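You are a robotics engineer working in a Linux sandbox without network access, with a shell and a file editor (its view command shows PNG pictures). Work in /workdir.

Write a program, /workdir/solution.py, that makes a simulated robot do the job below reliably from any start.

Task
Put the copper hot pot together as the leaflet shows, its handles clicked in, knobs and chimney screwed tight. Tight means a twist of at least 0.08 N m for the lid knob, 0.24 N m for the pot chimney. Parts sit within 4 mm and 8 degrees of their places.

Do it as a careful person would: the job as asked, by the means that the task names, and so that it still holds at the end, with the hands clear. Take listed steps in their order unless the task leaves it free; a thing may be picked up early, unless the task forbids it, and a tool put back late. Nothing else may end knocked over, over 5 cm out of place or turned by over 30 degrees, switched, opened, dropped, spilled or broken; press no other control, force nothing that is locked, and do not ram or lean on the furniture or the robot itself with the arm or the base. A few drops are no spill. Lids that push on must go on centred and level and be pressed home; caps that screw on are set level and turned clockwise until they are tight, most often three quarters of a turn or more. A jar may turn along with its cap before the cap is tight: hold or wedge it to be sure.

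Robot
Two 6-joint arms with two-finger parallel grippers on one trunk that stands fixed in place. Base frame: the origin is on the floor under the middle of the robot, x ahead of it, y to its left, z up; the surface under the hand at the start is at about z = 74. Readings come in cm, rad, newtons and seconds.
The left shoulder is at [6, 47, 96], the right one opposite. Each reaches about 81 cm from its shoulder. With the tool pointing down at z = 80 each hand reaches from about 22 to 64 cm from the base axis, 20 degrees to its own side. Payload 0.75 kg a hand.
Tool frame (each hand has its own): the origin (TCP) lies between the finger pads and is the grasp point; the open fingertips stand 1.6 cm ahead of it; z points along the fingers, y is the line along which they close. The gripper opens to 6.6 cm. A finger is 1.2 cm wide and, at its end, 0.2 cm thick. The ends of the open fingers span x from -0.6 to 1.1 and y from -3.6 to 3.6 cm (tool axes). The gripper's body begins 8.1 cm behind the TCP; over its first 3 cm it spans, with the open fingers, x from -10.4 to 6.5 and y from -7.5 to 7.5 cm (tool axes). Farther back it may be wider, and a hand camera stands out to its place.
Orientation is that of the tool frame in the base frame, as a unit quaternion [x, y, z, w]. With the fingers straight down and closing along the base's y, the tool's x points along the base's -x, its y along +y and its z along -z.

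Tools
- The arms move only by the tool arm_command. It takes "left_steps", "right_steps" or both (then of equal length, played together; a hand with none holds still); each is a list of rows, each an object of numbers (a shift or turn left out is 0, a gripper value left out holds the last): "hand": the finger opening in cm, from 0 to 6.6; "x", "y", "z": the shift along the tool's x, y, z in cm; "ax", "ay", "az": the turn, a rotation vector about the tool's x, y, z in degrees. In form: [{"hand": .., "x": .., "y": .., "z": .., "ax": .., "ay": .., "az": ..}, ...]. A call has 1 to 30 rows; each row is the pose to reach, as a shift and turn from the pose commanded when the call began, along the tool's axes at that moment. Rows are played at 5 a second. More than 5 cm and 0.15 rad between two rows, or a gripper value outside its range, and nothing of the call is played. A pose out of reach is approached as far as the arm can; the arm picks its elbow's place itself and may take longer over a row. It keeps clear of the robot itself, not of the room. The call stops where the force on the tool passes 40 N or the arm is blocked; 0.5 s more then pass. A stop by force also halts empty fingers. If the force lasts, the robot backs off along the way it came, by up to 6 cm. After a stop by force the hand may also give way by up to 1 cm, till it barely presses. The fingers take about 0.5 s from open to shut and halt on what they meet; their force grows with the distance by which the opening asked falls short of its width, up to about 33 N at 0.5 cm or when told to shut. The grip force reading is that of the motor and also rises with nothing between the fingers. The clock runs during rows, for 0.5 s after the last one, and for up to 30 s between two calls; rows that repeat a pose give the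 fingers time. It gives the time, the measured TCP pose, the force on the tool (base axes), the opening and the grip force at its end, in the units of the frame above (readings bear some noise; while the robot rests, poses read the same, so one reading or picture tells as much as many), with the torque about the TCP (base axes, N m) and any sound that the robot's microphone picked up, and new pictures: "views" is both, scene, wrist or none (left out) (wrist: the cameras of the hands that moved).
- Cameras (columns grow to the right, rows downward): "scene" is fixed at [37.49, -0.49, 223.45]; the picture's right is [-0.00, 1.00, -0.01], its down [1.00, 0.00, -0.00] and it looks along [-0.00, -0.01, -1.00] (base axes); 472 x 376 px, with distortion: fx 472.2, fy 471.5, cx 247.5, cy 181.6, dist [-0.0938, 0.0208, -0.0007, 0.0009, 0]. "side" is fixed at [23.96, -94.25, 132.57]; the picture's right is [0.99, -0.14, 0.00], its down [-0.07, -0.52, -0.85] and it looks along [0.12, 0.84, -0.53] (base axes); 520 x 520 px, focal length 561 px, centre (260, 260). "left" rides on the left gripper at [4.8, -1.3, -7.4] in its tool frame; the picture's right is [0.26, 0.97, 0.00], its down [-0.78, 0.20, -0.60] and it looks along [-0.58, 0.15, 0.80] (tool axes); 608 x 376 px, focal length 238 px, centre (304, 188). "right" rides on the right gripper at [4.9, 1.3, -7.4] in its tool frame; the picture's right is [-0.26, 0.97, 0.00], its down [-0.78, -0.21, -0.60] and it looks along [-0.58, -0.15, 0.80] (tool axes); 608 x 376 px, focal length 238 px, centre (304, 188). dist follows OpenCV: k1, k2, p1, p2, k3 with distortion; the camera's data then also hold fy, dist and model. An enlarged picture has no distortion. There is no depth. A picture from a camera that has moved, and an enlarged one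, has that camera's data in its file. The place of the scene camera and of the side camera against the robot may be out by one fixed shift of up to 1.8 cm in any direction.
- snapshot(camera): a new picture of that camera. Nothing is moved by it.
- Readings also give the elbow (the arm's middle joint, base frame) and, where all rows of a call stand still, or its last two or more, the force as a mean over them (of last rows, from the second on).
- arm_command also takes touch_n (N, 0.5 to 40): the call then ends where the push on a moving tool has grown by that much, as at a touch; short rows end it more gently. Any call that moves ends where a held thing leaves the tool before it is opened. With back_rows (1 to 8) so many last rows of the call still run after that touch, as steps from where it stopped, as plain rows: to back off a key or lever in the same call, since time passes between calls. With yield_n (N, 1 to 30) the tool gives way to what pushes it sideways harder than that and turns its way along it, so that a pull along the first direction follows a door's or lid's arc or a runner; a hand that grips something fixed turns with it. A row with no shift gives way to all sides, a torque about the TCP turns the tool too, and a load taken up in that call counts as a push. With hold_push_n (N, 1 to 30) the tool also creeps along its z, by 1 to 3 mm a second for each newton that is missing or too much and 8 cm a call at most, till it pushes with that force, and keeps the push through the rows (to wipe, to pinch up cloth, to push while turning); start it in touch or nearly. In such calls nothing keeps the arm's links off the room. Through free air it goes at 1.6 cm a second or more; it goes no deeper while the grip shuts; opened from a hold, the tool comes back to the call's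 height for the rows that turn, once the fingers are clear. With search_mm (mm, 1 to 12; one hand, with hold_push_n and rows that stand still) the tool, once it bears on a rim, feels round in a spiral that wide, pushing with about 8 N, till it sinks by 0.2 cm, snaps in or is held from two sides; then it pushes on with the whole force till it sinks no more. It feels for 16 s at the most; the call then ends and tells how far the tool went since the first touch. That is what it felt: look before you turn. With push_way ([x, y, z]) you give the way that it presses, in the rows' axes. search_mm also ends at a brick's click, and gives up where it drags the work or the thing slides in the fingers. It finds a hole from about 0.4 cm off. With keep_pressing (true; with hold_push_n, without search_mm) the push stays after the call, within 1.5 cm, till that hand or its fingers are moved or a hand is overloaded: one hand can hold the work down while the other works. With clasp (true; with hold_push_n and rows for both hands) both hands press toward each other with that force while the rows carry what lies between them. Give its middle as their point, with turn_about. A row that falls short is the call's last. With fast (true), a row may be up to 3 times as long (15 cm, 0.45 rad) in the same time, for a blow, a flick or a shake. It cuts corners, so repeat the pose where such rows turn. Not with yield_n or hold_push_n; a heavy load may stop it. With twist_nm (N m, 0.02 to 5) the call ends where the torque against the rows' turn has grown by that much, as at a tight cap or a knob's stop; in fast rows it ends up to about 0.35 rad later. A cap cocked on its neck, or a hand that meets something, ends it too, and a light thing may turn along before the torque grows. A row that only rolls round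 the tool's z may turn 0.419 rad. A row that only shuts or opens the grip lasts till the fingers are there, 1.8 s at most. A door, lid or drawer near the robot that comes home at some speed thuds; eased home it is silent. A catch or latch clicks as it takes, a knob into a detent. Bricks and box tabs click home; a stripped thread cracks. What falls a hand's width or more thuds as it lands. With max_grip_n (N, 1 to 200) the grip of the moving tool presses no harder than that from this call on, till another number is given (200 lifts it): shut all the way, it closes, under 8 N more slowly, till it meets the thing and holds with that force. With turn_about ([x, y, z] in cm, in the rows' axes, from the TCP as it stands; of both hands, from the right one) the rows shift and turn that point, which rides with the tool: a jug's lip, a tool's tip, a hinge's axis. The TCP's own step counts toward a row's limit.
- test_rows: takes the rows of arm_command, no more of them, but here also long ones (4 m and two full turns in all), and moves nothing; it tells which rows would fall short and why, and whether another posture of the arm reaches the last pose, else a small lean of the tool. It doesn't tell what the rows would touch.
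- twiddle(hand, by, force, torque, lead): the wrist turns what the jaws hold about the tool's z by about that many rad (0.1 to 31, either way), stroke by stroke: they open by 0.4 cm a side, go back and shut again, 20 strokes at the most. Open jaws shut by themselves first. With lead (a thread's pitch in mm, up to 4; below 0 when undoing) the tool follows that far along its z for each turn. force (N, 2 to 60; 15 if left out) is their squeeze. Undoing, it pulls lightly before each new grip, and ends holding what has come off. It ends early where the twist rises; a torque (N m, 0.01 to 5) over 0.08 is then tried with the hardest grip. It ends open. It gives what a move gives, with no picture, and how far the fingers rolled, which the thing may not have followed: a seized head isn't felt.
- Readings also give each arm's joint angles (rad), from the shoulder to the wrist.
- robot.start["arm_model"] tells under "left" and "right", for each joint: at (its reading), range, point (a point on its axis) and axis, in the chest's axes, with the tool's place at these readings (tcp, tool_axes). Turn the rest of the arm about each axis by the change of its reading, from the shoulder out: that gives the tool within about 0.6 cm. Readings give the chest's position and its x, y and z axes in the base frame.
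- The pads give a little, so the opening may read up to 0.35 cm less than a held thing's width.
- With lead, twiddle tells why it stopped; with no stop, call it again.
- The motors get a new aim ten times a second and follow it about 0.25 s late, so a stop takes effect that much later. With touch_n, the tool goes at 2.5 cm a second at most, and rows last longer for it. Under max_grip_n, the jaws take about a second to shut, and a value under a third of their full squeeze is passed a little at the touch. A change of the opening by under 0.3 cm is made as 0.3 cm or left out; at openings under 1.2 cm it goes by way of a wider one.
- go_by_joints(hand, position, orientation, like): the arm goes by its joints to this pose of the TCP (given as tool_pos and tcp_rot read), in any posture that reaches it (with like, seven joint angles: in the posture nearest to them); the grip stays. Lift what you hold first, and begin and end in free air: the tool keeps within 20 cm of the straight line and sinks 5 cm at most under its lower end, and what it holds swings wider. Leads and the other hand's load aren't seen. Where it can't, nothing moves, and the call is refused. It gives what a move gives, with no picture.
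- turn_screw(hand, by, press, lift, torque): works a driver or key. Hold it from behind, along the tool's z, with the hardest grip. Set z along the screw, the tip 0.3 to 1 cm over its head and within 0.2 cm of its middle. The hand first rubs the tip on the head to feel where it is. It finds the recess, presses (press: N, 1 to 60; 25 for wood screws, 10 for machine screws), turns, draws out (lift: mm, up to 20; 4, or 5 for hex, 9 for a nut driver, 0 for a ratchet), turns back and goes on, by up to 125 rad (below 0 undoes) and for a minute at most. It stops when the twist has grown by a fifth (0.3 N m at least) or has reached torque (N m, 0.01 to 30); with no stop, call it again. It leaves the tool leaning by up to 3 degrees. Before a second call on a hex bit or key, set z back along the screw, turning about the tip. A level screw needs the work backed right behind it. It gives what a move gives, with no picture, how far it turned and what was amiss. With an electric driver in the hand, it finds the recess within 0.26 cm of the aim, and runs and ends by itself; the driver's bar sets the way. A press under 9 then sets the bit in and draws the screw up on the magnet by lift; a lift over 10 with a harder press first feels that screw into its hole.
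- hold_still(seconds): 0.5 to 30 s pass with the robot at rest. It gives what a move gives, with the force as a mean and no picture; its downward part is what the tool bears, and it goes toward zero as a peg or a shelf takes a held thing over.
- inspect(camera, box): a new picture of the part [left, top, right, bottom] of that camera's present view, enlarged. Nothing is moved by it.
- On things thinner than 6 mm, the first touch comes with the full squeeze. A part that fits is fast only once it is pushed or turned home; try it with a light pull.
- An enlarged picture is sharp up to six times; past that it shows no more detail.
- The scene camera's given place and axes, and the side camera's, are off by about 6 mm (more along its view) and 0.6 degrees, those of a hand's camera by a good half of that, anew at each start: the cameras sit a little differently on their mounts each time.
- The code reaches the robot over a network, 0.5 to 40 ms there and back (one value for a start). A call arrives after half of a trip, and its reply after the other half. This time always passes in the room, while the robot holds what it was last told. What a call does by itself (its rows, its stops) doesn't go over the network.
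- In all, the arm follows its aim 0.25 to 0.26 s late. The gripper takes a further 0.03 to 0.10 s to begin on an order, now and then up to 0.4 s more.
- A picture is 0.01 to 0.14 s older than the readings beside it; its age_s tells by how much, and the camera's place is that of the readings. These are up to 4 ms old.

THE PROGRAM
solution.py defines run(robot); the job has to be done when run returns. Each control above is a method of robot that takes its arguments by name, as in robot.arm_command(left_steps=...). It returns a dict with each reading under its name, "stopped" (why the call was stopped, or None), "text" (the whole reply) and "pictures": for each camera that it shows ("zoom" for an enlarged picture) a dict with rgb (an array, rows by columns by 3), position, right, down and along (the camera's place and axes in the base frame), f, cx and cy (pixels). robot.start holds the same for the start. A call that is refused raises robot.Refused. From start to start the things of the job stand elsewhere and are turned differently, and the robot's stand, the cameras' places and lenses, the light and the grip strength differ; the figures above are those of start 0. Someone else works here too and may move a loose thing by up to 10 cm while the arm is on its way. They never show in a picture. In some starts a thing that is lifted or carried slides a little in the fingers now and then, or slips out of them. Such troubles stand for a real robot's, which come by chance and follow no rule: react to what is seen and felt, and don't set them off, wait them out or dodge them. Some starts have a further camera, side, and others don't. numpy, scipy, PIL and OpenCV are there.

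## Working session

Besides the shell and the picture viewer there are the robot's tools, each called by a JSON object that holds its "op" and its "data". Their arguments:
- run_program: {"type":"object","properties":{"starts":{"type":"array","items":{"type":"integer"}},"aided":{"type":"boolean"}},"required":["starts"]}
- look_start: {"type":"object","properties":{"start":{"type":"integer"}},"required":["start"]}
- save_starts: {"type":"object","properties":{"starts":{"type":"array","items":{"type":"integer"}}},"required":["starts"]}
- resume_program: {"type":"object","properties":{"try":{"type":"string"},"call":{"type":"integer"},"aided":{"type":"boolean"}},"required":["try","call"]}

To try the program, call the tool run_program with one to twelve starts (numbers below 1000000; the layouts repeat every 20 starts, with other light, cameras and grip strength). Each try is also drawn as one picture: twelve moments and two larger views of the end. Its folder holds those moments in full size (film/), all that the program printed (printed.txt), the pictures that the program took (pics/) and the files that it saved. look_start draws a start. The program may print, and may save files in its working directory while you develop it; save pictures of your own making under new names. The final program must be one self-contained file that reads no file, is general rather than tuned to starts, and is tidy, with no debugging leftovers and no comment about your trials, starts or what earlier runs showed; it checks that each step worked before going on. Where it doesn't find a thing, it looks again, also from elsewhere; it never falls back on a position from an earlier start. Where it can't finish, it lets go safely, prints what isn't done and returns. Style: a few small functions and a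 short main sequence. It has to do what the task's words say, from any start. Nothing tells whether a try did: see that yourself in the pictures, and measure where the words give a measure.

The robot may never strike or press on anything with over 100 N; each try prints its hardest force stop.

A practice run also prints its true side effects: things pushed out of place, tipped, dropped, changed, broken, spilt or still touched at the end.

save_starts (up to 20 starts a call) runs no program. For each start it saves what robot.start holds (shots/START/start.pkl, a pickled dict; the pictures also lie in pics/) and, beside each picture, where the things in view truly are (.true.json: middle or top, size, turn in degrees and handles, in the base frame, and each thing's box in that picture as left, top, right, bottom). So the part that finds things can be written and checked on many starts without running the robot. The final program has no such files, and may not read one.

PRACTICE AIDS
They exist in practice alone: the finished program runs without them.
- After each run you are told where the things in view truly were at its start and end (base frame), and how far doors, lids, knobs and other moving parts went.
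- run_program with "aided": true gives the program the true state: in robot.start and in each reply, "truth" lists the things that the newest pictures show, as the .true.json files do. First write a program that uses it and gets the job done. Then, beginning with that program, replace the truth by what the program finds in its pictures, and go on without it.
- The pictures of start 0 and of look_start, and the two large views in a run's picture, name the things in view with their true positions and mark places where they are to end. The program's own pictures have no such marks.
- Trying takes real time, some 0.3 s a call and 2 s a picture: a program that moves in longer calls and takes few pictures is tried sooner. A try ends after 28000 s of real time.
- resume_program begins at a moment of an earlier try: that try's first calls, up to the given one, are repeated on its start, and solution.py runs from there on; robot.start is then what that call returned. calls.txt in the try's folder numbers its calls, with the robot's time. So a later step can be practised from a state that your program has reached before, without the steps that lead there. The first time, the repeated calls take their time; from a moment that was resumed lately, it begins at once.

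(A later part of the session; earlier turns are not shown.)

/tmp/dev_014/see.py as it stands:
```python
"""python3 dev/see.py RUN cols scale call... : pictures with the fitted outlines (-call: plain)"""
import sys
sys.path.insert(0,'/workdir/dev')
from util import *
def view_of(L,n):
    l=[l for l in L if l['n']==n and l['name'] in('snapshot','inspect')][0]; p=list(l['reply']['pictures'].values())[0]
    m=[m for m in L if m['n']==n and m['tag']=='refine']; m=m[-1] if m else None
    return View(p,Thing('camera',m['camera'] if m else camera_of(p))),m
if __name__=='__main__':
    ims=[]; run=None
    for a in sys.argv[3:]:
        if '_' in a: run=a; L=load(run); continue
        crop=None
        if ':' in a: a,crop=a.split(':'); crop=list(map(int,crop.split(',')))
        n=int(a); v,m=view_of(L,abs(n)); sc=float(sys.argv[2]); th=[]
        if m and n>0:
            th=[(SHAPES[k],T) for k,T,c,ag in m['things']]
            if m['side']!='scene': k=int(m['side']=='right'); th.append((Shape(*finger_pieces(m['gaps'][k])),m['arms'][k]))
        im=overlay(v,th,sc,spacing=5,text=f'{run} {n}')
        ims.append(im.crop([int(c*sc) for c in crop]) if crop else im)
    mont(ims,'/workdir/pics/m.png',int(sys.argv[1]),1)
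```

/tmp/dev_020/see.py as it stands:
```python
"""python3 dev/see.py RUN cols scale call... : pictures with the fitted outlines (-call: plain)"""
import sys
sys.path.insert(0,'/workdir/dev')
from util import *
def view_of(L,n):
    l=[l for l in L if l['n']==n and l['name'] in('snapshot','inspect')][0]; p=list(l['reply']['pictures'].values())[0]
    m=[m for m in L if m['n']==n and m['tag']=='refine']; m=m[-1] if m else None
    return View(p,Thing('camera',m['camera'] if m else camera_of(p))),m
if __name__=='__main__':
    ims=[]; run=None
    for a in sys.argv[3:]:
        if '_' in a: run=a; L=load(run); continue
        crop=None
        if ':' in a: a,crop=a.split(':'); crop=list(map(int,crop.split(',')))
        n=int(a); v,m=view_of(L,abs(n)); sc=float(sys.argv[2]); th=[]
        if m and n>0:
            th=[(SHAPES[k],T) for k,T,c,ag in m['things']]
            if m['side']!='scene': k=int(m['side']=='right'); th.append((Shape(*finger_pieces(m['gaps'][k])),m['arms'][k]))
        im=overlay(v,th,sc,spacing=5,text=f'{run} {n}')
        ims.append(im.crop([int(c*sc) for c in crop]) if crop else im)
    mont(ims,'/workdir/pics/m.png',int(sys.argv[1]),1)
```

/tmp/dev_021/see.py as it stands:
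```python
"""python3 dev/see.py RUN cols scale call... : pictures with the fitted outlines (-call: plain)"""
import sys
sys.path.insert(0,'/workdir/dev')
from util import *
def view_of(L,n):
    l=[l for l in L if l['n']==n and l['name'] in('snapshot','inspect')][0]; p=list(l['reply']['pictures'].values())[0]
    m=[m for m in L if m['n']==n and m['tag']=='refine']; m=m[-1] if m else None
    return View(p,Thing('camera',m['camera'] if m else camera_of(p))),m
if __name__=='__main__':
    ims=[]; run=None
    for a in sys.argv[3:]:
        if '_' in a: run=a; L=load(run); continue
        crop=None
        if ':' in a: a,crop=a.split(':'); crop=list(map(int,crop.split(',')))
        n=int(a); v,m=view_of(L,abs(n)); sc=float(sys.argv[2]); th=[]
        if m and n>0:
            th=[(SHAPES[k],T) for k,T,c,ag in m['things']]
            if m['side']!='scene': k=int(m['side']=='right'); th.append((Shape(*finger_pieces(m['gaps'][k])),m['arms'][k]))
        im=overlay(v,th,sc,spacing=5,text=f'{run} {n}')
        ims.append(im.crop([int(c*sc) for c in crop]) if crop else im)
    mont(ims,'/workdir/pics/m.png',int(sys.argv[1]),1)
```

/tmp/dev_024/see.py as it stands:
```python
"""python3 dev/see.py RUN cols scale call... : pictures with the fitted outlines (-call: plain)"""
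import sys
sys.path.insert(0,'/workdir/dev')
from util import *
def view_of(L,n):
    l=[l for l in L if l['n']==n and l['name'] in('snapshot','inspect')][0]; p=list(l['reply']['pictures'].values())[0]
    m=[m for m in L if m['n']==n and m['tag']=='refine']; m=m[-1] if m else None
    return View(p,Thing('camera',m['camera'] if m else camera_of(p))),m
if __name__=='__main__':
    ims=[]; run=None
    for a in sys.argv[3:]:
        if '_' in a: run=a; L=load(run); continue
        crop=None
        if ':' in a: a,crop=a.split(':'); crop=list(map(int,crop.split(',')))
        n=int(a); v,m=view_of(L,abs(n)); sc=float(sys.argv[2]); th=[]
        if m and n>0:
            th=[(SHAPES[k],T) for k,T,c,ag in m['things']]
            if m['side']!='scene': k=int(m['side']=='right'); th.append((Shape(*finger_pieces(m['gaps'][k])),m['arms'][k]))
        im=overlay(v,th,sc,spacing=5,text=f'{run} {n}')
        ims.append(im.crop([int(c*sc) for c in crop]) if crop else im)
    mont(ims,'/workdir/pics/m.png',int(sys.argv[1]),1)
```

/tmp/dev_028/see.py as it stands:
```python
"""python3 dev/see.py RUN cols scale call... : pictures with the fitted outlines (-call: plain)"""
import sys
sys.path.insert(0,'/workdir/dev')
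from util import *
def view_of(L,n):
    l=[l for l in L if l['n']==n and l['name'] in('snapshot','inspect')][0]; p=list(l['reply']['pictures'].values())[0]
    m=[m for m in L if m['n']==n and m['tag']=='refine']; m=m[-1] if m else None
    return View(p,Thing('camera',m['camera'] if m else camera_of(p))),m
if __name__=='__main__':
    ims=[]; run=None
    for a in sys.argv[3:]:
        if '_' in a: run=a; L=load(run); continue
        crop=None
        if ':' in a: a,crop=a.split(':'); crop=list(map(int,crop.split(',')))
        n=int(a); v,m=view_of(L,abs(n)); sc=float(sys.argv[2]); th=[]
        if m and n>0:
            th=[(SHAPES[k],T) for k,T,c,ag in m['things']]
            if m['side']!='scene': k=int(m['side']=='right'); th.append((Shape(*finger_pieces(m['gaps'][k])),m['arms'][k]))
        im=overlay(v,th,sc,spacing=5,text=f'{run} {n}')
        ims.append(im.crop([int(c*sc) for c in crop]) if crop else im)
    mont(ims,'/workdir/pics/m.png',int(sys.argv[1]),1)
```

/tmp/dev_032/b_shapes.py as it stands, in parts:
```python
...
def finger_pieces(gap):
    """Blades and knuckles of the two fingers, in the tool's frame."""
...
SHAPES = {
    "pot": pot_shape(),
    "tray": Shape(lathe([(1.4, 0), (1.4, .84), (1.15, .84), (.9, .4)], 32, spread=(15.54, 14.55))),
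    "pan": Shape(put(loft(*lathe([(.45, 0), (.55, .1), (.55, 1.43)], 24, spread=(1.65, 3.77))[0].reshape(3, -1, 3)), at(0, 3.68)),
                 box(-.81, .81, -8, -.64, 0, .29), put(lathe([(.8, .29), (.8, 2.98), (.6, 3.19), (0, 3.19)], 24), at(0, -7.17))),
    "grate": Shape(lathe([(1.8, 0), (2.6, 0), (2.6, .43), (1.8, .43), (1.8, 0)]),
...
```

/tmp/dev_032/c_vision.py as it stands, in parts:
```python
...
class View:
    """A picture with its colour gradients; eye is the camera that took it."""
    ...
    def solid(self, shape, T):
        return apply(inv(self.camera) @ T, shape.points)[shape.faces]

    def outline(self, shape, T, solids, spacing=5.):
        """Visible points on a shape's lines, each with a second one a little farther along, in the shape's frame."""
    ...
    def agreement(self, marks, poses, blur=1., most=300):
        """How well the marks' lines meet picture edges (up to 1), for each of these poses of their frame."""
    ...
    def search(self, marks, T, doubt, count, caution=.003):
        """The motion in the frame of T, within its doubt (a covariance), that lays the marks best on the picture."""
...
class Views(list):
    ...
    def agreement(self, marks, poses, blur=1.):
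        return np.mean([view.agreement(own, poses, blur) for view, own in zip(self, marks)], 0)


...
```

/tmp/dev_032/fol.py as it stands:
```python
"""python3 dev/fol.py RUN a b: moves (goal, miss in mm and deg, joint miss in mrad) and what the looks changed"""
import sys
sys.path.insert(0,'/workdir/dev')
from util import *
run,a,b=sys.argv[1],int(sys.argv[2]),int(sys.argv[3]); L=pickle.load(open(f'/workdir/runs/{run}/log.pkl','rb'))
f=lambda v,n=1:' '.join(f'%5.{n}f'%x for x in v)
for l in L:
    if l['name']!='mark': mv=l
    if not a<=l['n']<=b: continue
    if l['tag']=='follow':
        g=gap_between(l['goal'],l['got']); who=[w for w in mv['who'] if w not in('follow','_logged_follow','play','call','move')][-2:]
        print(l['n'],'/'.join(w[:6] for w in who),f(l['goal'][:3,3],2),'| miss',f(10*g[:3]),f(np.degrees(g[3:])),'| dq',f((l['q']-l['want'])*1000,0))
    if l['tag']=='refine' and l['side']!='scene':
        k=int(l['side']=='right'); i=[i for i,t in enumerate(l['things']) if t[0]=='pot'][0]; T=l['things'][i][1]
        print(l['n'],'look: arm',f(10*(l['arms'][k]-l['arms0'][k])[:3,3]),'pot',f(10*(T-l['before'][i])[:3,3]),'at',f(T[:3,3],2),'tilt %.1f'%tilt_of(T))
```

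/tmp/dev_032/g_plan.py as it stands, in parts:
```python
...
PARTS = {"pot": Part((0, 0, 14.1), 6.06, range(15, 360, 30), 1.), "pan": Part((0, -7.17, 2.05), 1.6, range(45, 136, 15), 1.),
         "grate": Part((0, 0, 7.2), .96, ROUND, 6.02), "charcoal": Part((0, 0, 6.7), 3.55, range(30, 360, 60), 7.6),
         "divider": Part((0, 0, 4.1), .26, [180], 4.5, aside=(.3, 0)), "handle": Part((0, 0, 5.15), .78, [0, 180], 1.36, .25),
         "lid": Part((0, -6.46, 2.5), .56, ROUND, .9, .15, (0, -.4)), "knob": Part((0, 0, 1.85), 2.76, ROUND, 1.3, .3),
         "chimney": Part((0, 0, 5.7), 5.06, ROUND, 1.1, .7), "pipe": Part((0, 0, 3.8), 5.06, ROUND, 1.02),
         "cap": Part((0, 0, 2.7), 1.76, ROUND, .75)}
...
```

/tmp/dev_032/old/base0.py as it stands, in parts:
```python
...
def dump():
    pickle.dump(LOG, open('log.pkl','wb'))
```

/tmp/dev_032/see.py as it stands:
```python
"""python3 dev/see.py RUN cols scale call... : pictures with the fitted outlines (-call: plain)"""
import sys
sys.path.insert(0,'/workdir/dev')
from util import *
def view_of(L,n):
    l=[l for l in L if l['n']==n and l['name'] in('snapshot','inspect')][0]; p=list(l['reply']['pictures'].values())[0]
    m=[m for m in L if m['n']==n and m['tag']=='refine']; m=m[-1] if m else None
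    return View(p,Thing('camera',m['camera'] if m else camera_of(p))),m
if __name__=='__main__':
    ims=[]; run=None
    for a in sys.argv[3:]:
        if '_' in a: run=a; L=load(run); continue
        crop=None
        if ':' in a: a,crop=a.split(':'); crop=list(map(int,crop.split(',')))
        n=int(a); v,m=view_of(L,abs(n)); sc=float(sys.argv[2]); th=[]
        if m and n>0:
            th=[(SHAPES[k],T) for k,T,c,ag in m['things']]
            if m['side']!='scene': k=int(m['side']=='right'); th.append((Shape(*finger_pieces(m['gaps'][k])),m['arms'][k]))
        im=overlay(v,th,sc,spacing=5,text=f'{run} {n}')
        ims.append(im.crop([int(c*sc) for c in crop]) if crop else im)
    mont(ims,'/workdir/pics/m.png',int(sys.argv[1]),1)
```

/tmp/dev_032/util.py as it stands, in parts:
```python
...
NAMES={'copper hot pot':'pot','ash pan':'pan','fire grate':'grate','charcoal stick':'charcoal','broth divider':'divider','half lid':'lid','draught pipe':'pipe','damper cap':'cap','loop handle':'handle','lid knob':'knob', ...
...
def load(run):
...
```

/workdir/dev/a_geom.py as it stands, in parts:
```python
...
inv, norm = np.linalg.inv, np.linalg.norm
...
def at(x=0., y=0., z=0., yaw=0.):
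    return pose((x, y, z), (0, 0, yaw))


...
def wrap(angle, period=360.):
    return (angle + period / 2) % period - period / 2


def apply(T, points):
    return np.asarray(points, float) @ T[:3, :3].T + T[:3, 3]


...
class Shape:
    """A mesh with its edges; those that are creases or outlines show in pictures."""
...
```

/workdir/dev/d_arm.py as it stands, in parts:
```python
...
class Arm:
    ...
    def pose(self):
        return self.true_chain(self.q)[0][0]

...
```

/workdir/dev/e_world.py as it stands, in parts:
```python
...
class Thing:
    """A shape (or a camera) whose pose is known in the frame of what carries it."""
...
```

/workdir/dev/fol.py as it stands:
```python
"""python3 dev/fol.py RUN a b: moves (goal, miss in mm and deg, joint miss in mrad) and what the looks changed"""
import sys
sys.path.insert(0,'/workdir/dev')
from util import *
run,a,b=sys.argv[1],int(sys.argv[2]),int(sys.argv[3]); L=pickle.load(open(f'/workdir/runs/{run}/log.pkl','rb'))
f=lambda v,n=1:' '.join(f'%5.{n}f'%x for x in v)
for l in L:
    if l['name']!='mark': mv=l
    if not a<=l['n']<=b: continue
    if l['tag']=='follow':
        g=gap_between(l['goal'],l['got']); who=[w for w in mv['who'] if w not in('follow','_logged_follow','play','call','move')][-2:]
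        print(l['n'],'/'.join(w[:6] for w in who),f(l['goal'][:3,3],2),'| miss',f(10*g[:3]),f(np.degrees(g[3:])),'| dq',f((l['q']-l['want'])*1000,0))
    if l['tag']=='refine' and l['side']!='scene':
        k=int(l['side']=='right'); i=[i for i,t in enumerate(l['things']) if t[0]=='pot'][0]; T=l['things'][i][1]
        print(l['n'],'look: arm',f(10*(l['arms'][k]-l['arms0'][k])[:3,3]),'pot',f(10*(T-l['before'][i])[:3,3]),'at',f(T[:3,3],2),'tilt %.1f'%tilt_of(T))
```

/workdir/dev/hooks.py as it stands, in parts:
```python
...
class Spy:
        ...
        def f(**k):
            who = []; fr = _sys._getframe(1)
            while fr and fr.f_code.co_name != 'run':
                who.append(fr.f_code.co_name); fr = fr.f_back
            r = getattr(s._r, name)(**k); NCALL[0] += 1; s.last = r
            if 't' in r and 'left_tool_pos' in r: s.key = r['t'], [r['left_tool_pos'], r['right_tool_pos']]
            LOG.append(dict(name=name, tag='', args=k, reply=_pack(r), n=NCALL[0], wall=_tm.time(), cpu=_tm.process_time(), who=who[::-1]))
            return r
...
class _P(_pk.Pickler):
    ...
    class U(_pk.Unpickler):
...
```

```bash
cd /workdir && python3 dev/see.py 2 2.2 033_start154 223:170,40,450,230 -223:170,40,450,230 301:170,40,450,230 386:170,40,450,230; python3 - <<'E'
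import pickle,glob,numpy as np
for run in sorted(glob.glob('/workdir/runs/03[23]_*')):
    L=pickle.load(open(run+'/log.pkl','rb')); o=[]
    for l in L:
        if l['tag']=='spot' and 'near' in l: sp=l
        if l['tag']=='cut': o.append('%.2f:%+.1f'%(sp['near'],l['score']))
    print(run[-3:],*o,end=' | ')
E
```

```text
112 0.53:-2.0 0.54:-1.9 0.42:-1.8 0.53:-1.9 | 113 0.56:-1.6 0.57:-2.0 0.54:-2.2 0.54:-2.3 | 114 0.60:-1.4 0.56:-1.6 0.58:-1.5 0.62:-1.9 | 115 0.59:-1.7 0.54:-1.5 0.62:-1.9 0.63:-2.0 | 116 0.57:-1.7 0.62:-1.9 0.59:-1.8 0.59:-2.3 | 117 | 118 0.51:-1.4 0.51:-0.9 0.54:-1.4 0.54:-1.9 | 119 | 122 0.61:-1.7 0.60:-1.9 0.62:-1.9 0.61:-2.0 | 123 | 130 0.59:-1.2 0.59:-1.6 0.57:-1.6 0.59:-1.8 | 131 0.52:-1.5 0.56:-1.9 0.56:-1.8 0.57:-1.9 | 140 0.54:-0.7 0.41:-1.0 0.40:-0.8 0.53:-2.0 | 141 0.56:-1.6 0.58:-1.9 0.54:-1.6 0.53:-2.2 | 143 0.54:-0.8 0.60:-1.9 0.62:-2.0 0.53:-2.1 | 144 0.57:-1.7 0.63:-2.1 0.55:-2.3 0.51:-2.3 | 145 0.67:-2.3 0.64:-2.1 0.45:-2.2 0.62:-2.5 | 146 0.64:-1.5 0.65:-1.5 0.65:-1.4 0.67:-1.6 | 147 0.61:-1.7 0.59:-1.9 0.60:-1.7 0.64:-1.8 | 148 0.57:-1.3 0.63:-1.2 0.64:-2.3 0.62:-2.5 | 149 0.58:-2.2 0.62:-2.3 0.57:-2.1 0.56:-2.6 | 154 0.49:+0.8 0.43:+0.0 0.40:-1.9 0.55:-2.2 | 157 0.62:-1.2 0.62:-2.2 0.60:-2.4 0.62:-2.9 | 159 | 
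```

View /workdir/pics/m.png

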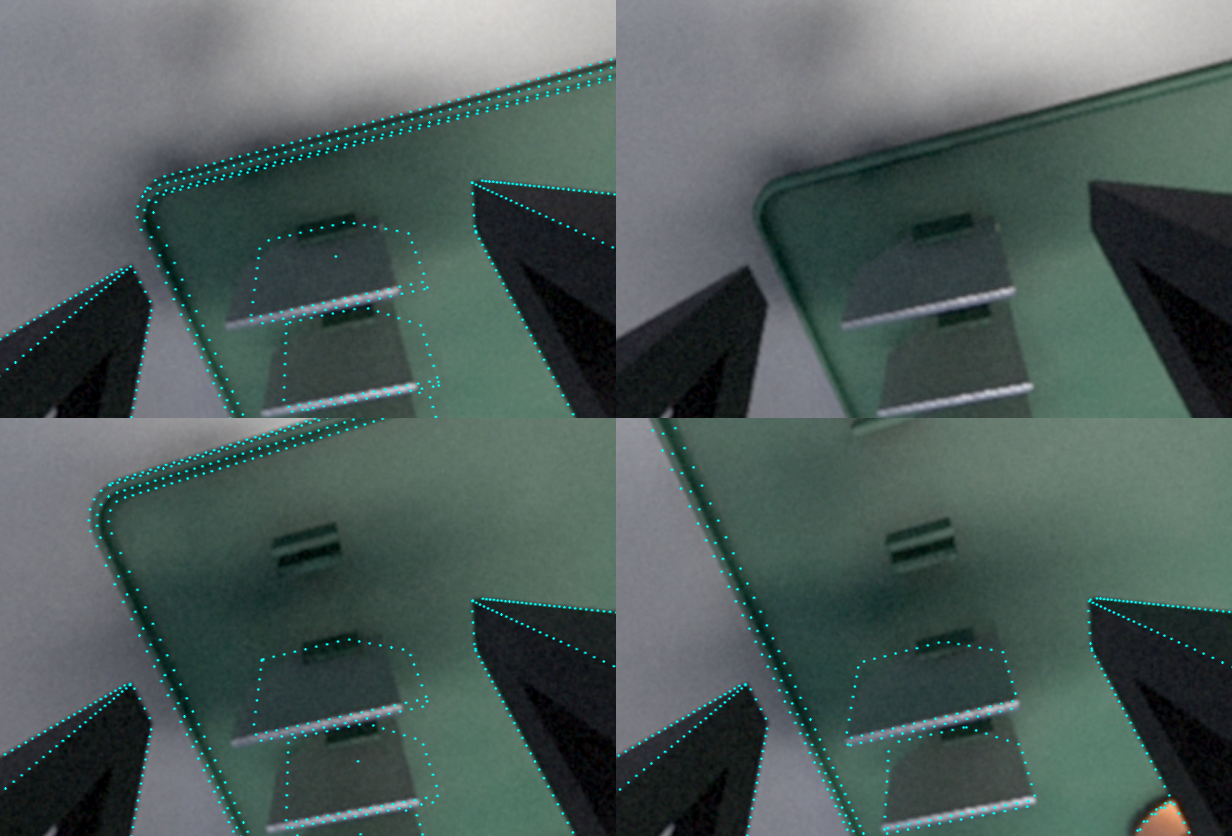

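```bash
cd /workdir && python3 dev/fol.py 033_start154 568 604 | cut -c1-150; python3 dev/est.py 033_start154 560 604 handle | cut -c1-130
```

```text
568 look: arm   0.0  -0.0  -0.1 pot  -0.0  -0.0   0.0 at 34.06  0.10 74.00 tilt 0.3
569 lower_/travel 26.79 -8.57 95.08 | miss   0.6   0.0   1.1  -0.0   0.2  -0.3 | dq    -3     1    -5     6     4    -9
570 lower_/travel 26.79 -8.57 93.49 | miss  -0.5  -0.0  -0.5   0.0   0.1  -0.4 | dq    -0    -1     3     3    -2    -7
571 look: arm   0.6  -0.0  -0.3 pot   0.0   0.0   0.0 at 34.07  0.10 74.00 tilt 0.3
572 lower_/reach 26.78 -8.56 92.40 | miss  -1.2   1.5  -3.6   0.4   0.3   0.2 | dq     0     1     9     2    -1     3
573 lower_/reach 26.78 -8.56 92.40 | miss   0.4   0.6  -0.7   0.1  -0.1  -0.3 | dq    -1    -2     6    -0    -4    -7
574 look: arm  -0.2  -0.2  -0.2 pot  -0.0   0.0  -0.0 at 34.07  0.11 74.00 tilt 0.3
575 line_u/reach 26.79 -8.56 91.85 | miss   0.6  -0.2   0.6  -0.1   0.0   0.0 | dq    -1    -0    -1     1    -0    -0
576 line_u/reach 26.79 -8.56 91.85 | miss  -0.2   0.8   0.4   0.4   0.0   0.1 | dq     0     2    -6    -1    11     1
577 line_u/reach 26.79 -8.56 91.85 | miss  -0.3  -0.6   1.2  -0.1   0.1   0.0 | dq     0     1    -6     2     4     0
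578 look: arm  -0.0   0.1  -0.1 pot   0.0  -0.0  -0.0 at 34.07  0.11 74.00 tilt 0.3
579 line_u/reach 26.80 -8.57 91.86 | miss   0.4  -1.1   1.3  -0.2  -0.1  -0.2 | dq    -0     1    -5     1    -1    -4
580 line_u/reach 26.80 -8.57 91.86 | miss  -0.3   1.0  -1.8   0.2   0.0   0.4 | dq     1    -0     6    -3    -1     8
581 line_u/reach 26.80 -8.57 91.86 | miss  -0.2   0.8  -1.5   0.2   0.0  -0.2 | dq    -0    -1     7     0    -3    -2
582 look: arm   0.1  -0.0   0.1 pot   0.0   0.0  -0.0 at 34.08  0.11 74.00 tilt 0.3
583 lower_/sinks 26.81 -8.58 90.61 | miss  -2.6  -2.9   6.2  -0.8  -0.1  -0.2 | dq     5    -7    -6     2    -0     2
584 look: arm   0.0   0.1  -0.0 pot   0.0   0.0  -0.0 at 34.08  0.11 74.00 tilt 0.3
585 bring_/lower_ 26.56 -8.91 92.01 | miss   0.3  -2.3   3.3  -0.8  -0.2  -0.0 | dq     0    -4    -1     0   -10     2
586 look: arm  -0.0   0.0  -0.1 pot  -0.0   0.0   0.1 at 34.08  0.11 74.01 tilt 0.3
587 line_u/reach 26.96 -8.59 91.97 | miss   1.4  -0.3  -0.2  -0.1  -0.3   0.1 | dq    -1     1    -0    -5    -4     2
588 line_u/reach 26.96 -8.59 91.97 | miss   1.0  -0.4  -0.2  -0.1  -0.1  -0.3 | dq    -2     1    -1     1    -2    -7
589 line_u/reach 26.96 -8.59 91.97 | miss  -0.6  -0.9  -0.1  -0.2  -0.0  -0.3 | dq     1    -0     2     2    -5    -4
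590 look: arm   0.0  -0.0   0.0 pot   0.0   0.0  -0.0 at 34.08  0.11 74.00 tilt 0.3
591 line_u/reach 26.96 -8.59 91.95 | miss   0.6   0.1   0.2  -0.1  -0.0   0.1 | dq    -1    -1     1     0    -2     1
592 look: arm   0.1   0.0   0.1 pot   0.0   0.0  -0.0 at 34.08  0.11 74.00 tilt 0.3
593 line_u/reach 26.96 -8.58 91.95 | miss  -0.3  -0.1   0.6  -0.1   0.2   0.0 | dq    -1    -1     1     4    -1    -0
594 look: arm   0.0   0.0  -0.1 pot  -0.0   0.0  -0.0 at 34.08  0.12 74.00 tilt 0.3
595 lower_/sinks 26.96 -8.59 90.69 | miss  -0.6  -0.1   5.0  -0.2  -0.2  -0.1 | dq     2    -8    -2    -2     5    -0
596 look: arm   0.2   0.2   0.1 pot  -0.0   0.0   0.0 at 34.08  0.12 74.00 tilt 0.3
597 bring_/lower_ 26.94 -8.64 92.09 | miss  -0.8   0.8  -2.0   0.2   0.3   0.2 | dq    -0     1     3     3     1     3
598 look: arm  -0.1  -0.0  -0.2 pot   0.0   0.1   0.1 at 34.08  0.12 74.02 tilt 0.3
599 line_u/reach 27.04 -8.51 91.95 | miss  -0.1   0.8  -0.7   0.4   0.0   0.2 | dq     1     2    -2    -3     6     4
600 line_u/reach 27.04 -8.51 91.95 | miss  -1.0   0.7  -0.3   0.2   0.2   0.1 | dq     1    -1     2     1     4     3
601 line_u/reach 27.04 -8.51 91.95 | miss  -0.3  -0.0  -0.3   0.0  -0.0  -0.3 | dq     0    -0     1     1    -1    -5
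602 look: arm   0.2   0.1   0.1 pot  -0.0   0.0  -0.0 at 34.08  0.12 74.02 tilt 0.3
603 lower_/sinks 27.03 -8.52 90.69 | miss  -0.4  -0.8   5.7  -0.4  -0.0   0.1 | dq     0    -7    -5     2     5     1
604 look: arm  -0.0   0.1   0.1 pot  -0.0   0.0  -0.0 at 34.08  0.12 74.02 tilt 0.3
560 fetch/take/look tray ag 0.62 err [-9.2 -1.9 -0.6] others  yaw -0/-90 tilt 0/0
563 fetch/take/look tray ag 0.68 err [-9.4 -1.8 -0.7] others  yaw -0/-90 tilt 0/0
568 fetch/lift/look left ag 0.69 err [-9.5 -1.6 -0.3] others  yaw -0/-90 tilt 0/0
571 bring_i/lower_i/look left ag 0.50 err [-7.5 -6.1  1.7] others [-6.4 -6.6] yaw -39/-129 tilt 0/1
574 bring_i/lower_i/look left ag 0.54 err [-7.2 -6.2  1.6] others [-6.1 -7. ] yaw -39/-129 tilt 0/1
578 lower_i/line_up/look left ag 0.55 err [-7.8 -6.5  1.9] others [-6.1 -7. ] yaw -39/-129 tilt 0/1
582 lower_i/line_up/look left ag 0.59 err [-7.7 -6.1  1.7] others [-6. -7.] yaw -39/-129 tilt 0/1
584 bring_i/lower_i/look left ag 0.30 err [-7.2 -8.6  0.9] others [-6. -7.] yaw -39/-129 tilt 1/4
586 bring_i/lower_i/look left ag 0.58 err [-7.9 -6.7  0.3] others [-6.1 -6.9] yaw -39/-129 tilt 5/4
590 lower_i/line_up/look left ag 0.58 err [-8.  -6.   0.9] others [-6.1 -6.9] yaw -39/-130 tilt 0/2
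592 lower_i/line_up/look left ag 0.56 err [-7.9 -6.   1. ] others [-6.1 -6.8] yaw -39/-129 tilt 0/2
594 lower_i/line_up/look left ag 0.57 err [-7.8 -5.9  0.8] others [-6.1 -6.8] yaw -39/-129 tilt 1/2
596 bring_i/lower_i/look left ag 0.48 err [-8.4 -6.6  0.4] others [-6.1 -6.9] yaw -39/-129 tilt 1/2
598 bring_i/lower_i/look left ag 0.55 err [-8.5 -5.7  1.2] others [-6.2 -6.7] yaw -39/-129 tilt 1/2
602 lower_i/line_up/look left ag 0.57 err [-7.8 -6.3  0.8] others [-6.1 -6.8] yaw -39/-130 tilt 1/2
604 bring_i/lower_i/look left ag 0.46 err [-8.  -6.5  0.7] others [-6.2 -6.8] yaw -39/-130 tilt 1/2
```

```bash
cd /workdir && python3 dev/est.py 033_start154 605 672 handle | cut -c1-130 | awk '{print $1,$2,$5,$(NF)}' | tr '\n' ';'; python3 dev/see.py 4 1.0 033_start154 613:150,0,450,376 622:150,0,450,376 632:150,0,450,376 649:150,0,450,376
```

```text
606 bring_i/lower_i/look 0.53 1/2;609 lower_i/line_up/look 0.59 0/2;611 bring_i/lower_i/look 0.47 1/0;613 bring_i/lower_i/look 0.53 2/0;617 lower_i/line_up/look 0.42 0/2;621 lower_i/line_up/look 0.45 0/2;624 bring_i/lower_i/look 0.17 2/10;626 bring_i/lower_i/look 0.51 3/10;630 lower_i/line_up/look 0.33 0/9;632 lower_i/line_up/look 0.35 0/9;634 bring_i/lower_i/look 0.34 1/10;636 bring_i/lower_i/look 0.35 1/10;640 lower_i/line_up/look 0.27 0/9;643 bring_i/lower_i/look 0.40 2/16;645 bring_i/lower_i/look 0.50 1/16;649 lower_i/line_up/look 0.27 1/16;651 bring_i/lower_i/look 0.20 1/22;653 bring_i/lower_i/look 0.44 7/23;657 lower_i/line_up/look 0.25 1/20;661 lower_i/line_up/look 0.24 1/20;663 bring_i/lower_i/look 0.31 2/22;665 bring_i/lower_i/look 0.42 3/23;668 lower_i/line_up/look 0.19 1/24;671 bring_i/lower_i/look 0.37 1/31;Traceback (most recent call last):
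  File "/workdir/dev/see.py", line 15, in <module>
    n=int(a); v,m=view_of(L,abs(n)); sc=float(sys.argv[2]); th=[]
                  ~~~~~~~^^^^^^^^^^
  File "/workdir/dev/see.py", line 6, in view_of
    l=[l for l in L if l['n']==n and l['name'] in('snapshot','inspect')][0]; p=list(l['reply']['pictures'].values())[0]
      ~~~~~~~~~~~~~~~~~~~~~~~~~~~~~~~~~~~~~~~~~~~~~~~~~~~~~~~~~~~~~~~~~~^^^
IndexError: list index out of range
```

View /workdir/pics/m.png

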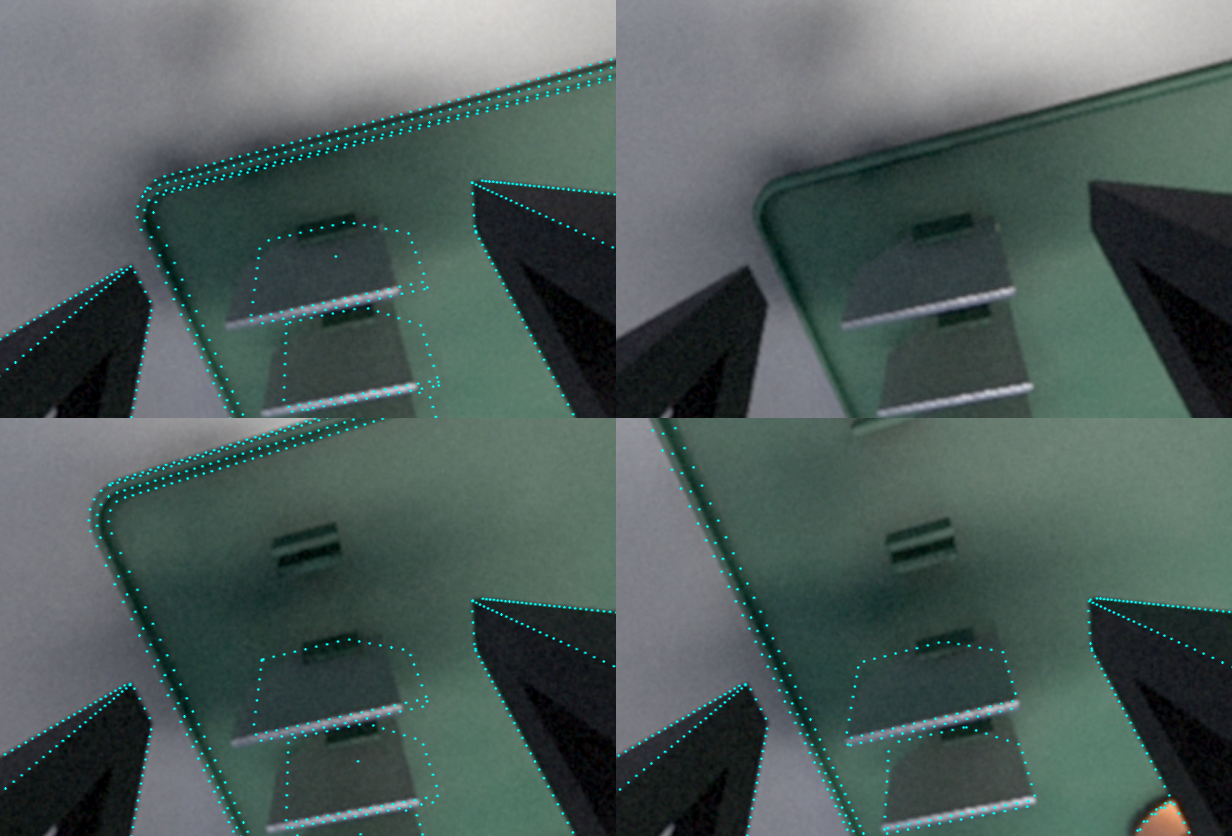

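```bash
cd /workdir && python3 dev/see.py 4 1.0 033_start154 609:150,0,450,376 624:150,0,450,376 632:150,0,450,376 649:150,0,450,376
```

```text
(no output)
```

View /workdir/pics/m.png

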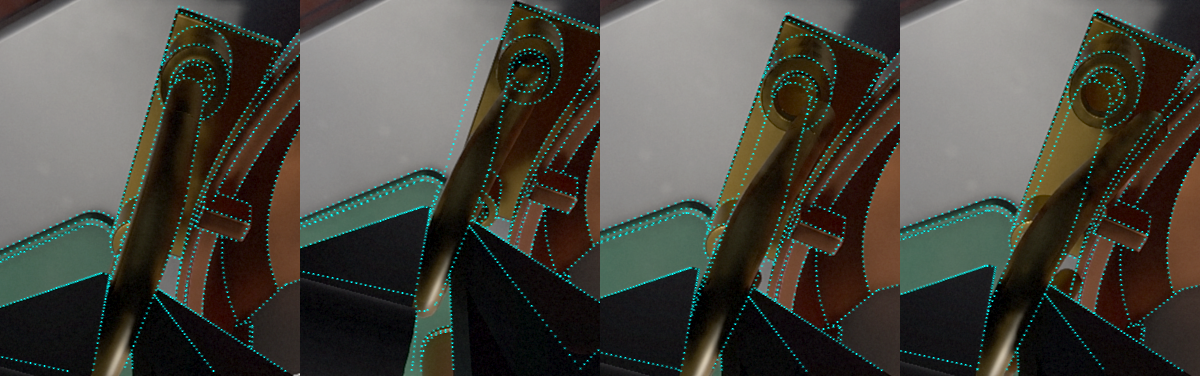

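```bash
cd /workdir
python3 - <<'E'
import sys
sys.path.insert(0,'/workdir/dev')
from util import *
L=pickle.load(open('runs/033_start141/log.pkl','rb')); last=None
for l in L:
    if l['tag'] in('peck','placed','checkpoint') and 500<l['n']<760: print('   ',l['n'],l['tag'],l.get('kind',''),np.round(l.get('off',0),2),np.round(l.get('turn',0),1))
    if l['name'] in('mark','start') or not 500<l['n']<940: continue
    tr=l['reply'].get('truth') or []; pot=[t for t in tr if 'hot pot' in t['name']]
    s=[(t['foot_top_z'][0],t['tilt'],round(wrap(t['yaw']-pot[0]['yaw'],180)/2)*2) for t in tr if t['name']=='half lid' and t['centre'][2]>85] if pot else []
    k=[(round(a),b) for a,b,c in s]
    if s and k!=last and len(s)>=len(last or []): print(l['n'],'/'.join(w[:7] for w in l['who'][2:5]),s); last=k
E
```

```text
501 bring_i/fetch/move_po [(85.3, 4, 0)]
509 bring_i/fetch/move_po [(85.3, 3, 0)]
515 bring_i/fetch/move_po [(85.2, 4, 0)]
516 bring_i/fetch/move_po [(85.4, 3, 0)]
517 bring_i/fetch/move_po [(85.2, 4, 0)]
518 bring_i/fetch/move_po [(85.6, 2, 0)]
519 bring_i/fetch/move_po [(85.1, 5, 0)]
520 bring_i/fetch/move_po [(85.5, 3, 0)]
521 bring_i/fetch/move_po [(85.2, 4, 0)]
522 bring_i/fetch/move_po [(85.5, 3, 0)]
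523 bring_i/fetch/move_po [(85.3, 3, 0)]
527 bring_i/fetch/move_po [(85.3, 4, 0)]
542 bring_i/lower_i/travel [(85.3, 4, 0), (85.0, 1, 60)]
543 bring_i/lower_i/travel [(85.3, 4, 0), (91.6, 0, 0)]
544 bring_i/lower_i/travel [(85.3, 4, 0), (89.6, 0, 0)]
546 bring_i/lower_i/reach [(85.3, 4, 0), (87.4, 0, 0)]
550 bring_i/lower_i/sinks [(85.3, 4, 0), (85.5, 0, 0)]
    551 peck  [ 0.03 -0.02 -0.  ] 0
    556 placed lid [0.01 0.02 0.08] [ 0.1  0.1 -0.1]
    557 checkpoint  0 0
579 bring_i/lower_i/sinks [(85.3, 4, 0), (85.5, 1, 0)]
    580 peck  [ 0.   -0.12  0.18] 0
582 screw_h/screw/grip [(85.3, 4, 0), (85.5, 0, 0)]
    691 placed knob [ 0.12 -0.02 -0.08] [ 0.1  0.1 -0. ]
    692 checkpoint  0 0
702 bring_i/fetch/move_po [(85.4, 3, 0), (85.5, 0, 0)]
707 bring_i/fetch/move_po [(85.9, 2, -2), (85.4, 1, 0)]
708 bring_i/fetch/move_po [(85.4, 3, -2), (85.5, 0, 0)]
709 bring_i/fetch/move_po [(85.7, 2, -2), (85.4, 1, 0)]
710 bring_i/fetch/move_po [(85.4, 3, -2), (85.5, 0, 0)]
711 bring_i/fetch/move_po [(85.7, 2, -2), (85.4, 1, 0)]
712 bring_i/fetch/move_po [(85.2, 4, -4), (85.5, 2, 0)]
713 bring_i/fetch/move_po [(85.8, 2, -4), (85.3, 1, 0)]
714 bring_i/fetch/move_po [(85.3, 4, -2), (85.5, 1, 0)]
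715 bring_i/fetch/move_po [(85.7, 2, -2), (85.4, 1, 0)]
716 bring_i/fetch/move_po [(85.2, 4, -2), (85.5, 1, 0)]
717 bring_i/fetch/move_po [(85.6, 2, -4), (85.5, 0, 0)]
720 bring_i/fetch/move_po [(85.3, 4, -4), (85.5, 0, 0)]
732 bring_i/fetch/move_po [(85.3, 3, -2), (85.5, 0, 0)]
736 bring_i/fetch/move_po [(85.2, 3, -2), (85.6, 1, 0)]
737 bring_i/fetch/move_po [(85.3, 3, -2), (85.5, 0, 0)]
738 bring_i/fetch/move_po [(85.2, 4, -2), (85.6, 1, 0)]
739 bring_i/fetch/move_po [(85.4, 3, -2), (85.5, 0, 0)]
740 bring_i/fetch/move_po [(85.3, 4, -2), (85.7, 1, 0)]
741 bring_i/fetch/move_po [(85.3, 3, -2), (85.5, 0, 0)]
742 bring_i/fetch/move_po [(85.2, 5, -2), (85.7, 2, 0)]
743 bring_i/fetch/move_po [(85.4, 3, -2), (85.5, 0, 0)]
744 bring_i/fetch/move_po [(85.2, 5, -2), (85.7, 2, 0)]
745 bring_i/fetch/move_po [(85.4, 3, -2), (85.5, 0, 0)]
746 bring_i/fetch/move_po [(85.2, 4, -2), (85.7, 2, 0)]
747 bring_i/fetch/move_po [(85.3, 3, -2), (85.5, 0, 0)]
751 bring_i/fetch/move_po [(85.2, 4, -2), (85.5, 0, 0)]
762 bring_i/fetch/move_po [(85.3, 3, -2), (85.5, 0, 0)]
767 bring_i/fetch/move_po [(85.4, 5, -2), (85.6, 2, 0)]
768 bring_i/fetch/move_po [(85.4, 3, 0), (85.5, 0, 0)]
769 bring_i/fetch/move_po [(85.4, 4, 0), (85.6, 2, 0)]
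770 bring_i/fetch/move_po [(85.3, 3, 0), (85.5, 0, 0)]
771 bring_i/fetch/move_po [(85.3, 3, 0), (85.6, 1, 0)]
772 bring_i/fetch/move_po [(85.3, 3, 0), (85.5, 0, 0)]
773 bring_i/fetch/move_po [(85.4, 3, 0), (85.6, 1, 0)]
774 bring_i/fetch/move_po [(85.6, 3, 0), (85.4, 1, 0)]
775 bring_i/fetch/move_po [(85.3, 4, 0), (85.7, 2, 0)]
776 bring_i/fetch/move_po [(85.9, 2, 0), (85.4, 2, 0)]
777 bring_i/fetch/move_po [(85.3, 3, 0), (85.5, 0, 0)]
781 bring_i/fetch/move_po [(85.4, 3, 0), (85.5, 1, 0)]
782 bring_i/fetch/move_po [(85.3, 3, 0), (85.5, 0, 0)]
783 bring_i/fetch/move_po [(85.4, 3, 0), (85.4, 1, 0)]
784 bring_i/fetch/move_po [(85.4, 3, -2), (85.5, 1, 0)]
785 bring_i/fetch/move_po [(85.5, 3, -2), (85.4, 1, 0)]
786 bring_i/fetch/move_po [(85.5, 3, -2), (85.5, 1, 0)]
787 bring_i/fetch/move_po [(85.5, 3, 0), (85.4, 1, 0)]
788 bring_i/fetch/move_po [(85.4, 3, -2), (85.5, 1, 0)]
789 bring_i/fetch/move_po [(85.3, 3, 0), (85.5, 0, 0)]
792 bring_i/fetch/move_po [(85.3, 4, 0), (85.5, 0, 0)]
819 bring_i/lower_i/sinks [(85.3, 3, 0), (85.5, 0, 0)]
822 screw_h/screw/play [(85.3, 4, 0), (85.5, 0, 0)]
837 screw_h/screw/tighten [(85.3, 5, 0), (85.5, 0, 0)]
841 screw_h/screw/tighten [(85.3, 4, -2), (85.5, 0, 0)]
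848 screw_h/screw/tighten [(85.3, 5, -2), (85.5, 0, 0)]
852 screw_h/screw/grip [(85.3, 4, -2), (85.5, 0, 0)]
865 screw_h/screw/tighten [(85.3, 5, -4), (85.5, 0, 0)]
870 screw_h/screw/tighten [(85.3, 4, -4), (85.5, 0, 0)]
877 screw_h/screw/tighten [(85.3, 5, -4), (85.5, 0, 0)]
879 screw_h/screw/play [(85.3, 4, -4), (85.5, 0, 0)]
894 screw_h/screw/tighten [(85.3, 5, -4), (85.5, 0, 0)]
896 screw_h/screw/tighten [(85.3, 4, -4), (85.5, 0, 0)]
905 screw_h/screw/tighten [(85.3, 5, -4), (85.5, 0, 0)]
907 screw_h/screw/play [(85.6, 5, -4), (85.5, 0, 0)]
908 screw_h/screw/grip [(85.2, 4, -2), (85.5, 0, 0)]
919 screw_h/screw/tighten [(85.3, 5, -4), (85.5, 0, 0)]
926 let_go/grip/play [(85.2, 4, -4), (85.5, 0, 0)]
```

```bash
cd /workdir && python3 dev/brief.py 033_start141 | grep -E "k9|k10" | cut -c1-300; python3 - <<'E'
import sys
sys.path.insert(0,'/workdir/dev')
from util import *
L=pickle.load(open('runs/033_start141/log.pkl','rb')); last=None
for l in L:
    if l['tag'] in('peck','placed','checkpoint') and 455<l['n']<502: print('   ',l['n'],l['tag'],l.get('kind',''),np.round(l.get('off',0),2),np.round(l.get('turn',0),1))
    if l['name'] in('mark','start') or not 470<l['n']<502: continue
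    tr=l['reply'].get('truth') or []; pot=[t for t in tr if 'hot pot' in t['name']]
    s=[(apply(inv(at(*pot[0]['centre'][:2],74,pot[0]['yaw'])),t['centre'])[:2].round(1).tolist(),t['foot_top_z'][0],t['tilt'],wrap(t['yaw']-pot[0]['yaw'],180)) for t in tr if t['name']=='half lid' and t['centre'][2]>85] if pot else []
    if s and s!=last: print(l['n'],'/'.join(w[:7] for w in l['who'][2:5]),s); last=s
E
```

```text
 k9@473 t637 peck+(0.52) lid 0.5 -0.5 0.3 /0d 
 k10@499 t671 POT peck+(0.02) lid 0.1 0.2 0.8 /0d 
    456 peck  [-0.04 -0.08  0.11] 0
    472 placed handle [-0.02 -0.03 -0.05] [ 0.  -0.  -0.1]
    473 checkpoint  0 0
484 bring_i/lower_i/travel [([-18.8, 19.3], 84.2, 0, -31.0)]
485 bring_i/lower_i/travel [([-0.1, -5.6], 91.5, 0, -1.0)]
486 bring_i/lower_i/travel [([-0.1, -5.5], 89.7, 0, -1.0)]
488 bring_i/lower_i/reach [([-0.1, -5.5], 87.4, 0, 0.0)]
490 bring_i/lower_i/line_up [([-0.0, -5.0], 86.7, 1, -1.0)]
492 bring_i/lower_i/sinks [([-0.0, -5.0], 85.3, 3, -1.0)]
    493 peck  [-0.01 -0.06  0.43] 0
495 let_go/grip/play [([-0.0, -5.0], 85.3, 4, -1.0)]
    498 placed lid [ 0.05 -0.05  0.03] [0.  0.1 0.6]
    499 checkpoint  0 0
```

```bash
cd /workdir && cat > dev/placed.py <<'E'
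"""wide fit of each part in the look after its release"""
import sys
sys.path.insert(0,'/workdir/dev')
from util import *
out=[]
for run in sorted(os.path.basename(r) for p in sys.argv[2:] for r in glob.glob(f'/workdir/runs/{p}*')):
    L=load(run); pk=None
    for l in L:
        if l['name'] in('inspect','snapshot'): pic=l
        if l['tag']=='refine': ref=l
        if l['tag']=='peck': pk=l
        if l['tag']=='placed':
            k=l['kind']; side=ref['side']; A=ref['arms'][side=='right']
            _,T,c,g=min([x for x in ref['things'] if x[0]==k],key=lambda x:norm(apply(x[1],PARTS[k].point)-A[:3,3]))
            v=View(list(pic['reply']['pictures'].values())[0],Thing('camera',ref['camera']))
            solids=[v.solid(Shape(*finger_pieces(ref['gaps'][side=='right'])),A)]+[v.solid(SHAPES[a],b) for a,b,_,_ in ref['things']]
            m=v.outline(SHAPES[k],T,solids,4.); m=m[::len(m)//350+1]; res=[]
            if len(m)<20: continue
            for spread,count in (((.03,.03,.03,.2,.2,.3),600),((.2,.2,.5,3,3,3),3000)):
                mo=v.search(m,T,np.diag(spread)**2,count,.008); U=T@pose(mo[:3],mo[3:]); res.append((float(v.agreement(m,U[None])[0]),mo))
            P=SHAPES[k].points; so=apply(pose(mo[:3],mo[3:]),P[P[:,2]<.01])[:,2].max()+l['off'][2]
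            ts=[t for t in pic['reply'].get('truth') or [] if NAMES.get(t['name'])==k]; t=min(ts,key=lambda t:norm(np.array(t['centre'])-apply(T,SHAPES[k].middle))) if ts else None
            out.append(dict(run=run,n=l['n'],kind=k,near=res[0][0],far=res[1][0],motion=mo,standoff=so,peck=pk['height'] if pk and k!='pan' else 0,tz=t['centre'][2] if t else np.nan,tt=t['tilt'] if t else 0))
pickle.dump(out,open(sys.argv[1],'wb'))
E
(python3 dev/placed.py /tmp/p1.pkl 024 032_start11 & python3 dev/placed.py /tmp/p2.pkl 033 032_start12 032_start13; wait); python3 - <<'E'
import pickle,numpy as np
o=pickle.load(open('/tmp/p1.pkl','rb'))+pickle.load(open('/tmp/p2.pkl','rb')); f=lambda a:' '.join('%.2f'%x for x in a)
for k in ['pan','grate','charcoal','divider','handle','lid','knob','chimney','pipe','cap']:
    a=[x for x in o if x['kind']==k]; z=np.nanmedian([x['tz'] for x in a]) if k!='chimney' else 91.1
    bad=[x for x in a if abs(x['tz']-z)>.25 or x['tt']>2]; good=[x for x in a if not any(x is b for b in bad)]
    print(k,len(good),'peck 50/95/100',f(np.percentile([x['peck'] for x in good],[50,95,100])),'| gain',f(np.percentile([x['far']-x['near'] for x in good],[50,95,100])),'| standoff',f(np.percentile([x['standoff'] for x in good],[50,95,100])))
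    for x in bad: print('     BAD',x['run'][9:],x['n'],'dz %.1f t%d'%(x['tz']-z,x['tt']),'peck %.2f near %.2f far %.2f standoff %.2f'%(x['peck'],x['near'],x['far'],x['standoff']))
E
```

```text
pan 32 peck 50/95/100 0.00 0.00 0.00 | gain -0.01 0.00 0.02 | standoff -0.00 0.19 0.42
     BAD 159 301 dz 0.6 t3 peck 0.00 near 0.71 far 0.70 standoff 0.66
grate 31 peck 50/95/100 0.01 0.13 0.19 | gain -0.00 0.01 0.05 | standoff 0.08 0.34 0.46
charcoal 31 peck 50/95/100 0.07 0.23 0.24 | gain -0.00 0.01 0.02 | standoff 0.10 0.28 0.32
divider 122 peck 50/95/100 -0.03 0.13 0.40 | gain -0.00 0.05 0.14 | standoff -0.04 0.05 0.15
     BAD 154 296 dz 1.2 t21 peck 0.45 near 0.69 far 0.80 standoff 0.24
     BAD 154 381 dz 1.2 t4 peck 0.86 near 0.73 far 0.87 standoff 0.25
handle 57 peck 50/95/100 0.18 0.43 0.93 | gain 0.02 0.06 0.06 | standoff -0.24 -0.04 0.04
lid 51 peck 50/95/100 0.15 0.29 0.45 | gain 0.05 0.12 0.19 | standoff 0.38 0.61 0.67
     BAD 141 498 dz 0.4 t4 peck 0.52 near 0.49 far 0.77 standoff 1.16
     BAD 148 554 dz 0.4 t2 peck 0.53 near 0.50 far 0.81 standoff 0.91
knob 49 peck 50/95/100 0.11 0.33 0.37 | gain 0.01 0.03 0.05 | standoff -0.13 -0.06 0.02
     BAD 141 929 dz 0.3 t4 peck 0.35 near 0.68 far 0.68 standoff 0.04
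chimney 25 peck 50/95/100 0.68 0.82 0.85 | gain 0.01 0.03 0.13 | standoff -0.07 0.09 0.55
pipe 24 peck 50/95/100 0.04 0.10 0.13 | gain 0.00 0.02 0.03 | standoff 0.03 0.07 0.09
     BAD 141 1020 dz 0.6 t0 peck 0.50 near 0.77 far 0.82 standoff 0.50
cap 24 peck 50/95/100 0.08 0.12 0.15 | gain 0.00 0.02 0.02 | standoff 0.01 0.09 0.11
     BAD 141 1056 dz 0.6 t0 peck 0.38 near 0.76 far 0.77 standoff 0.20
```

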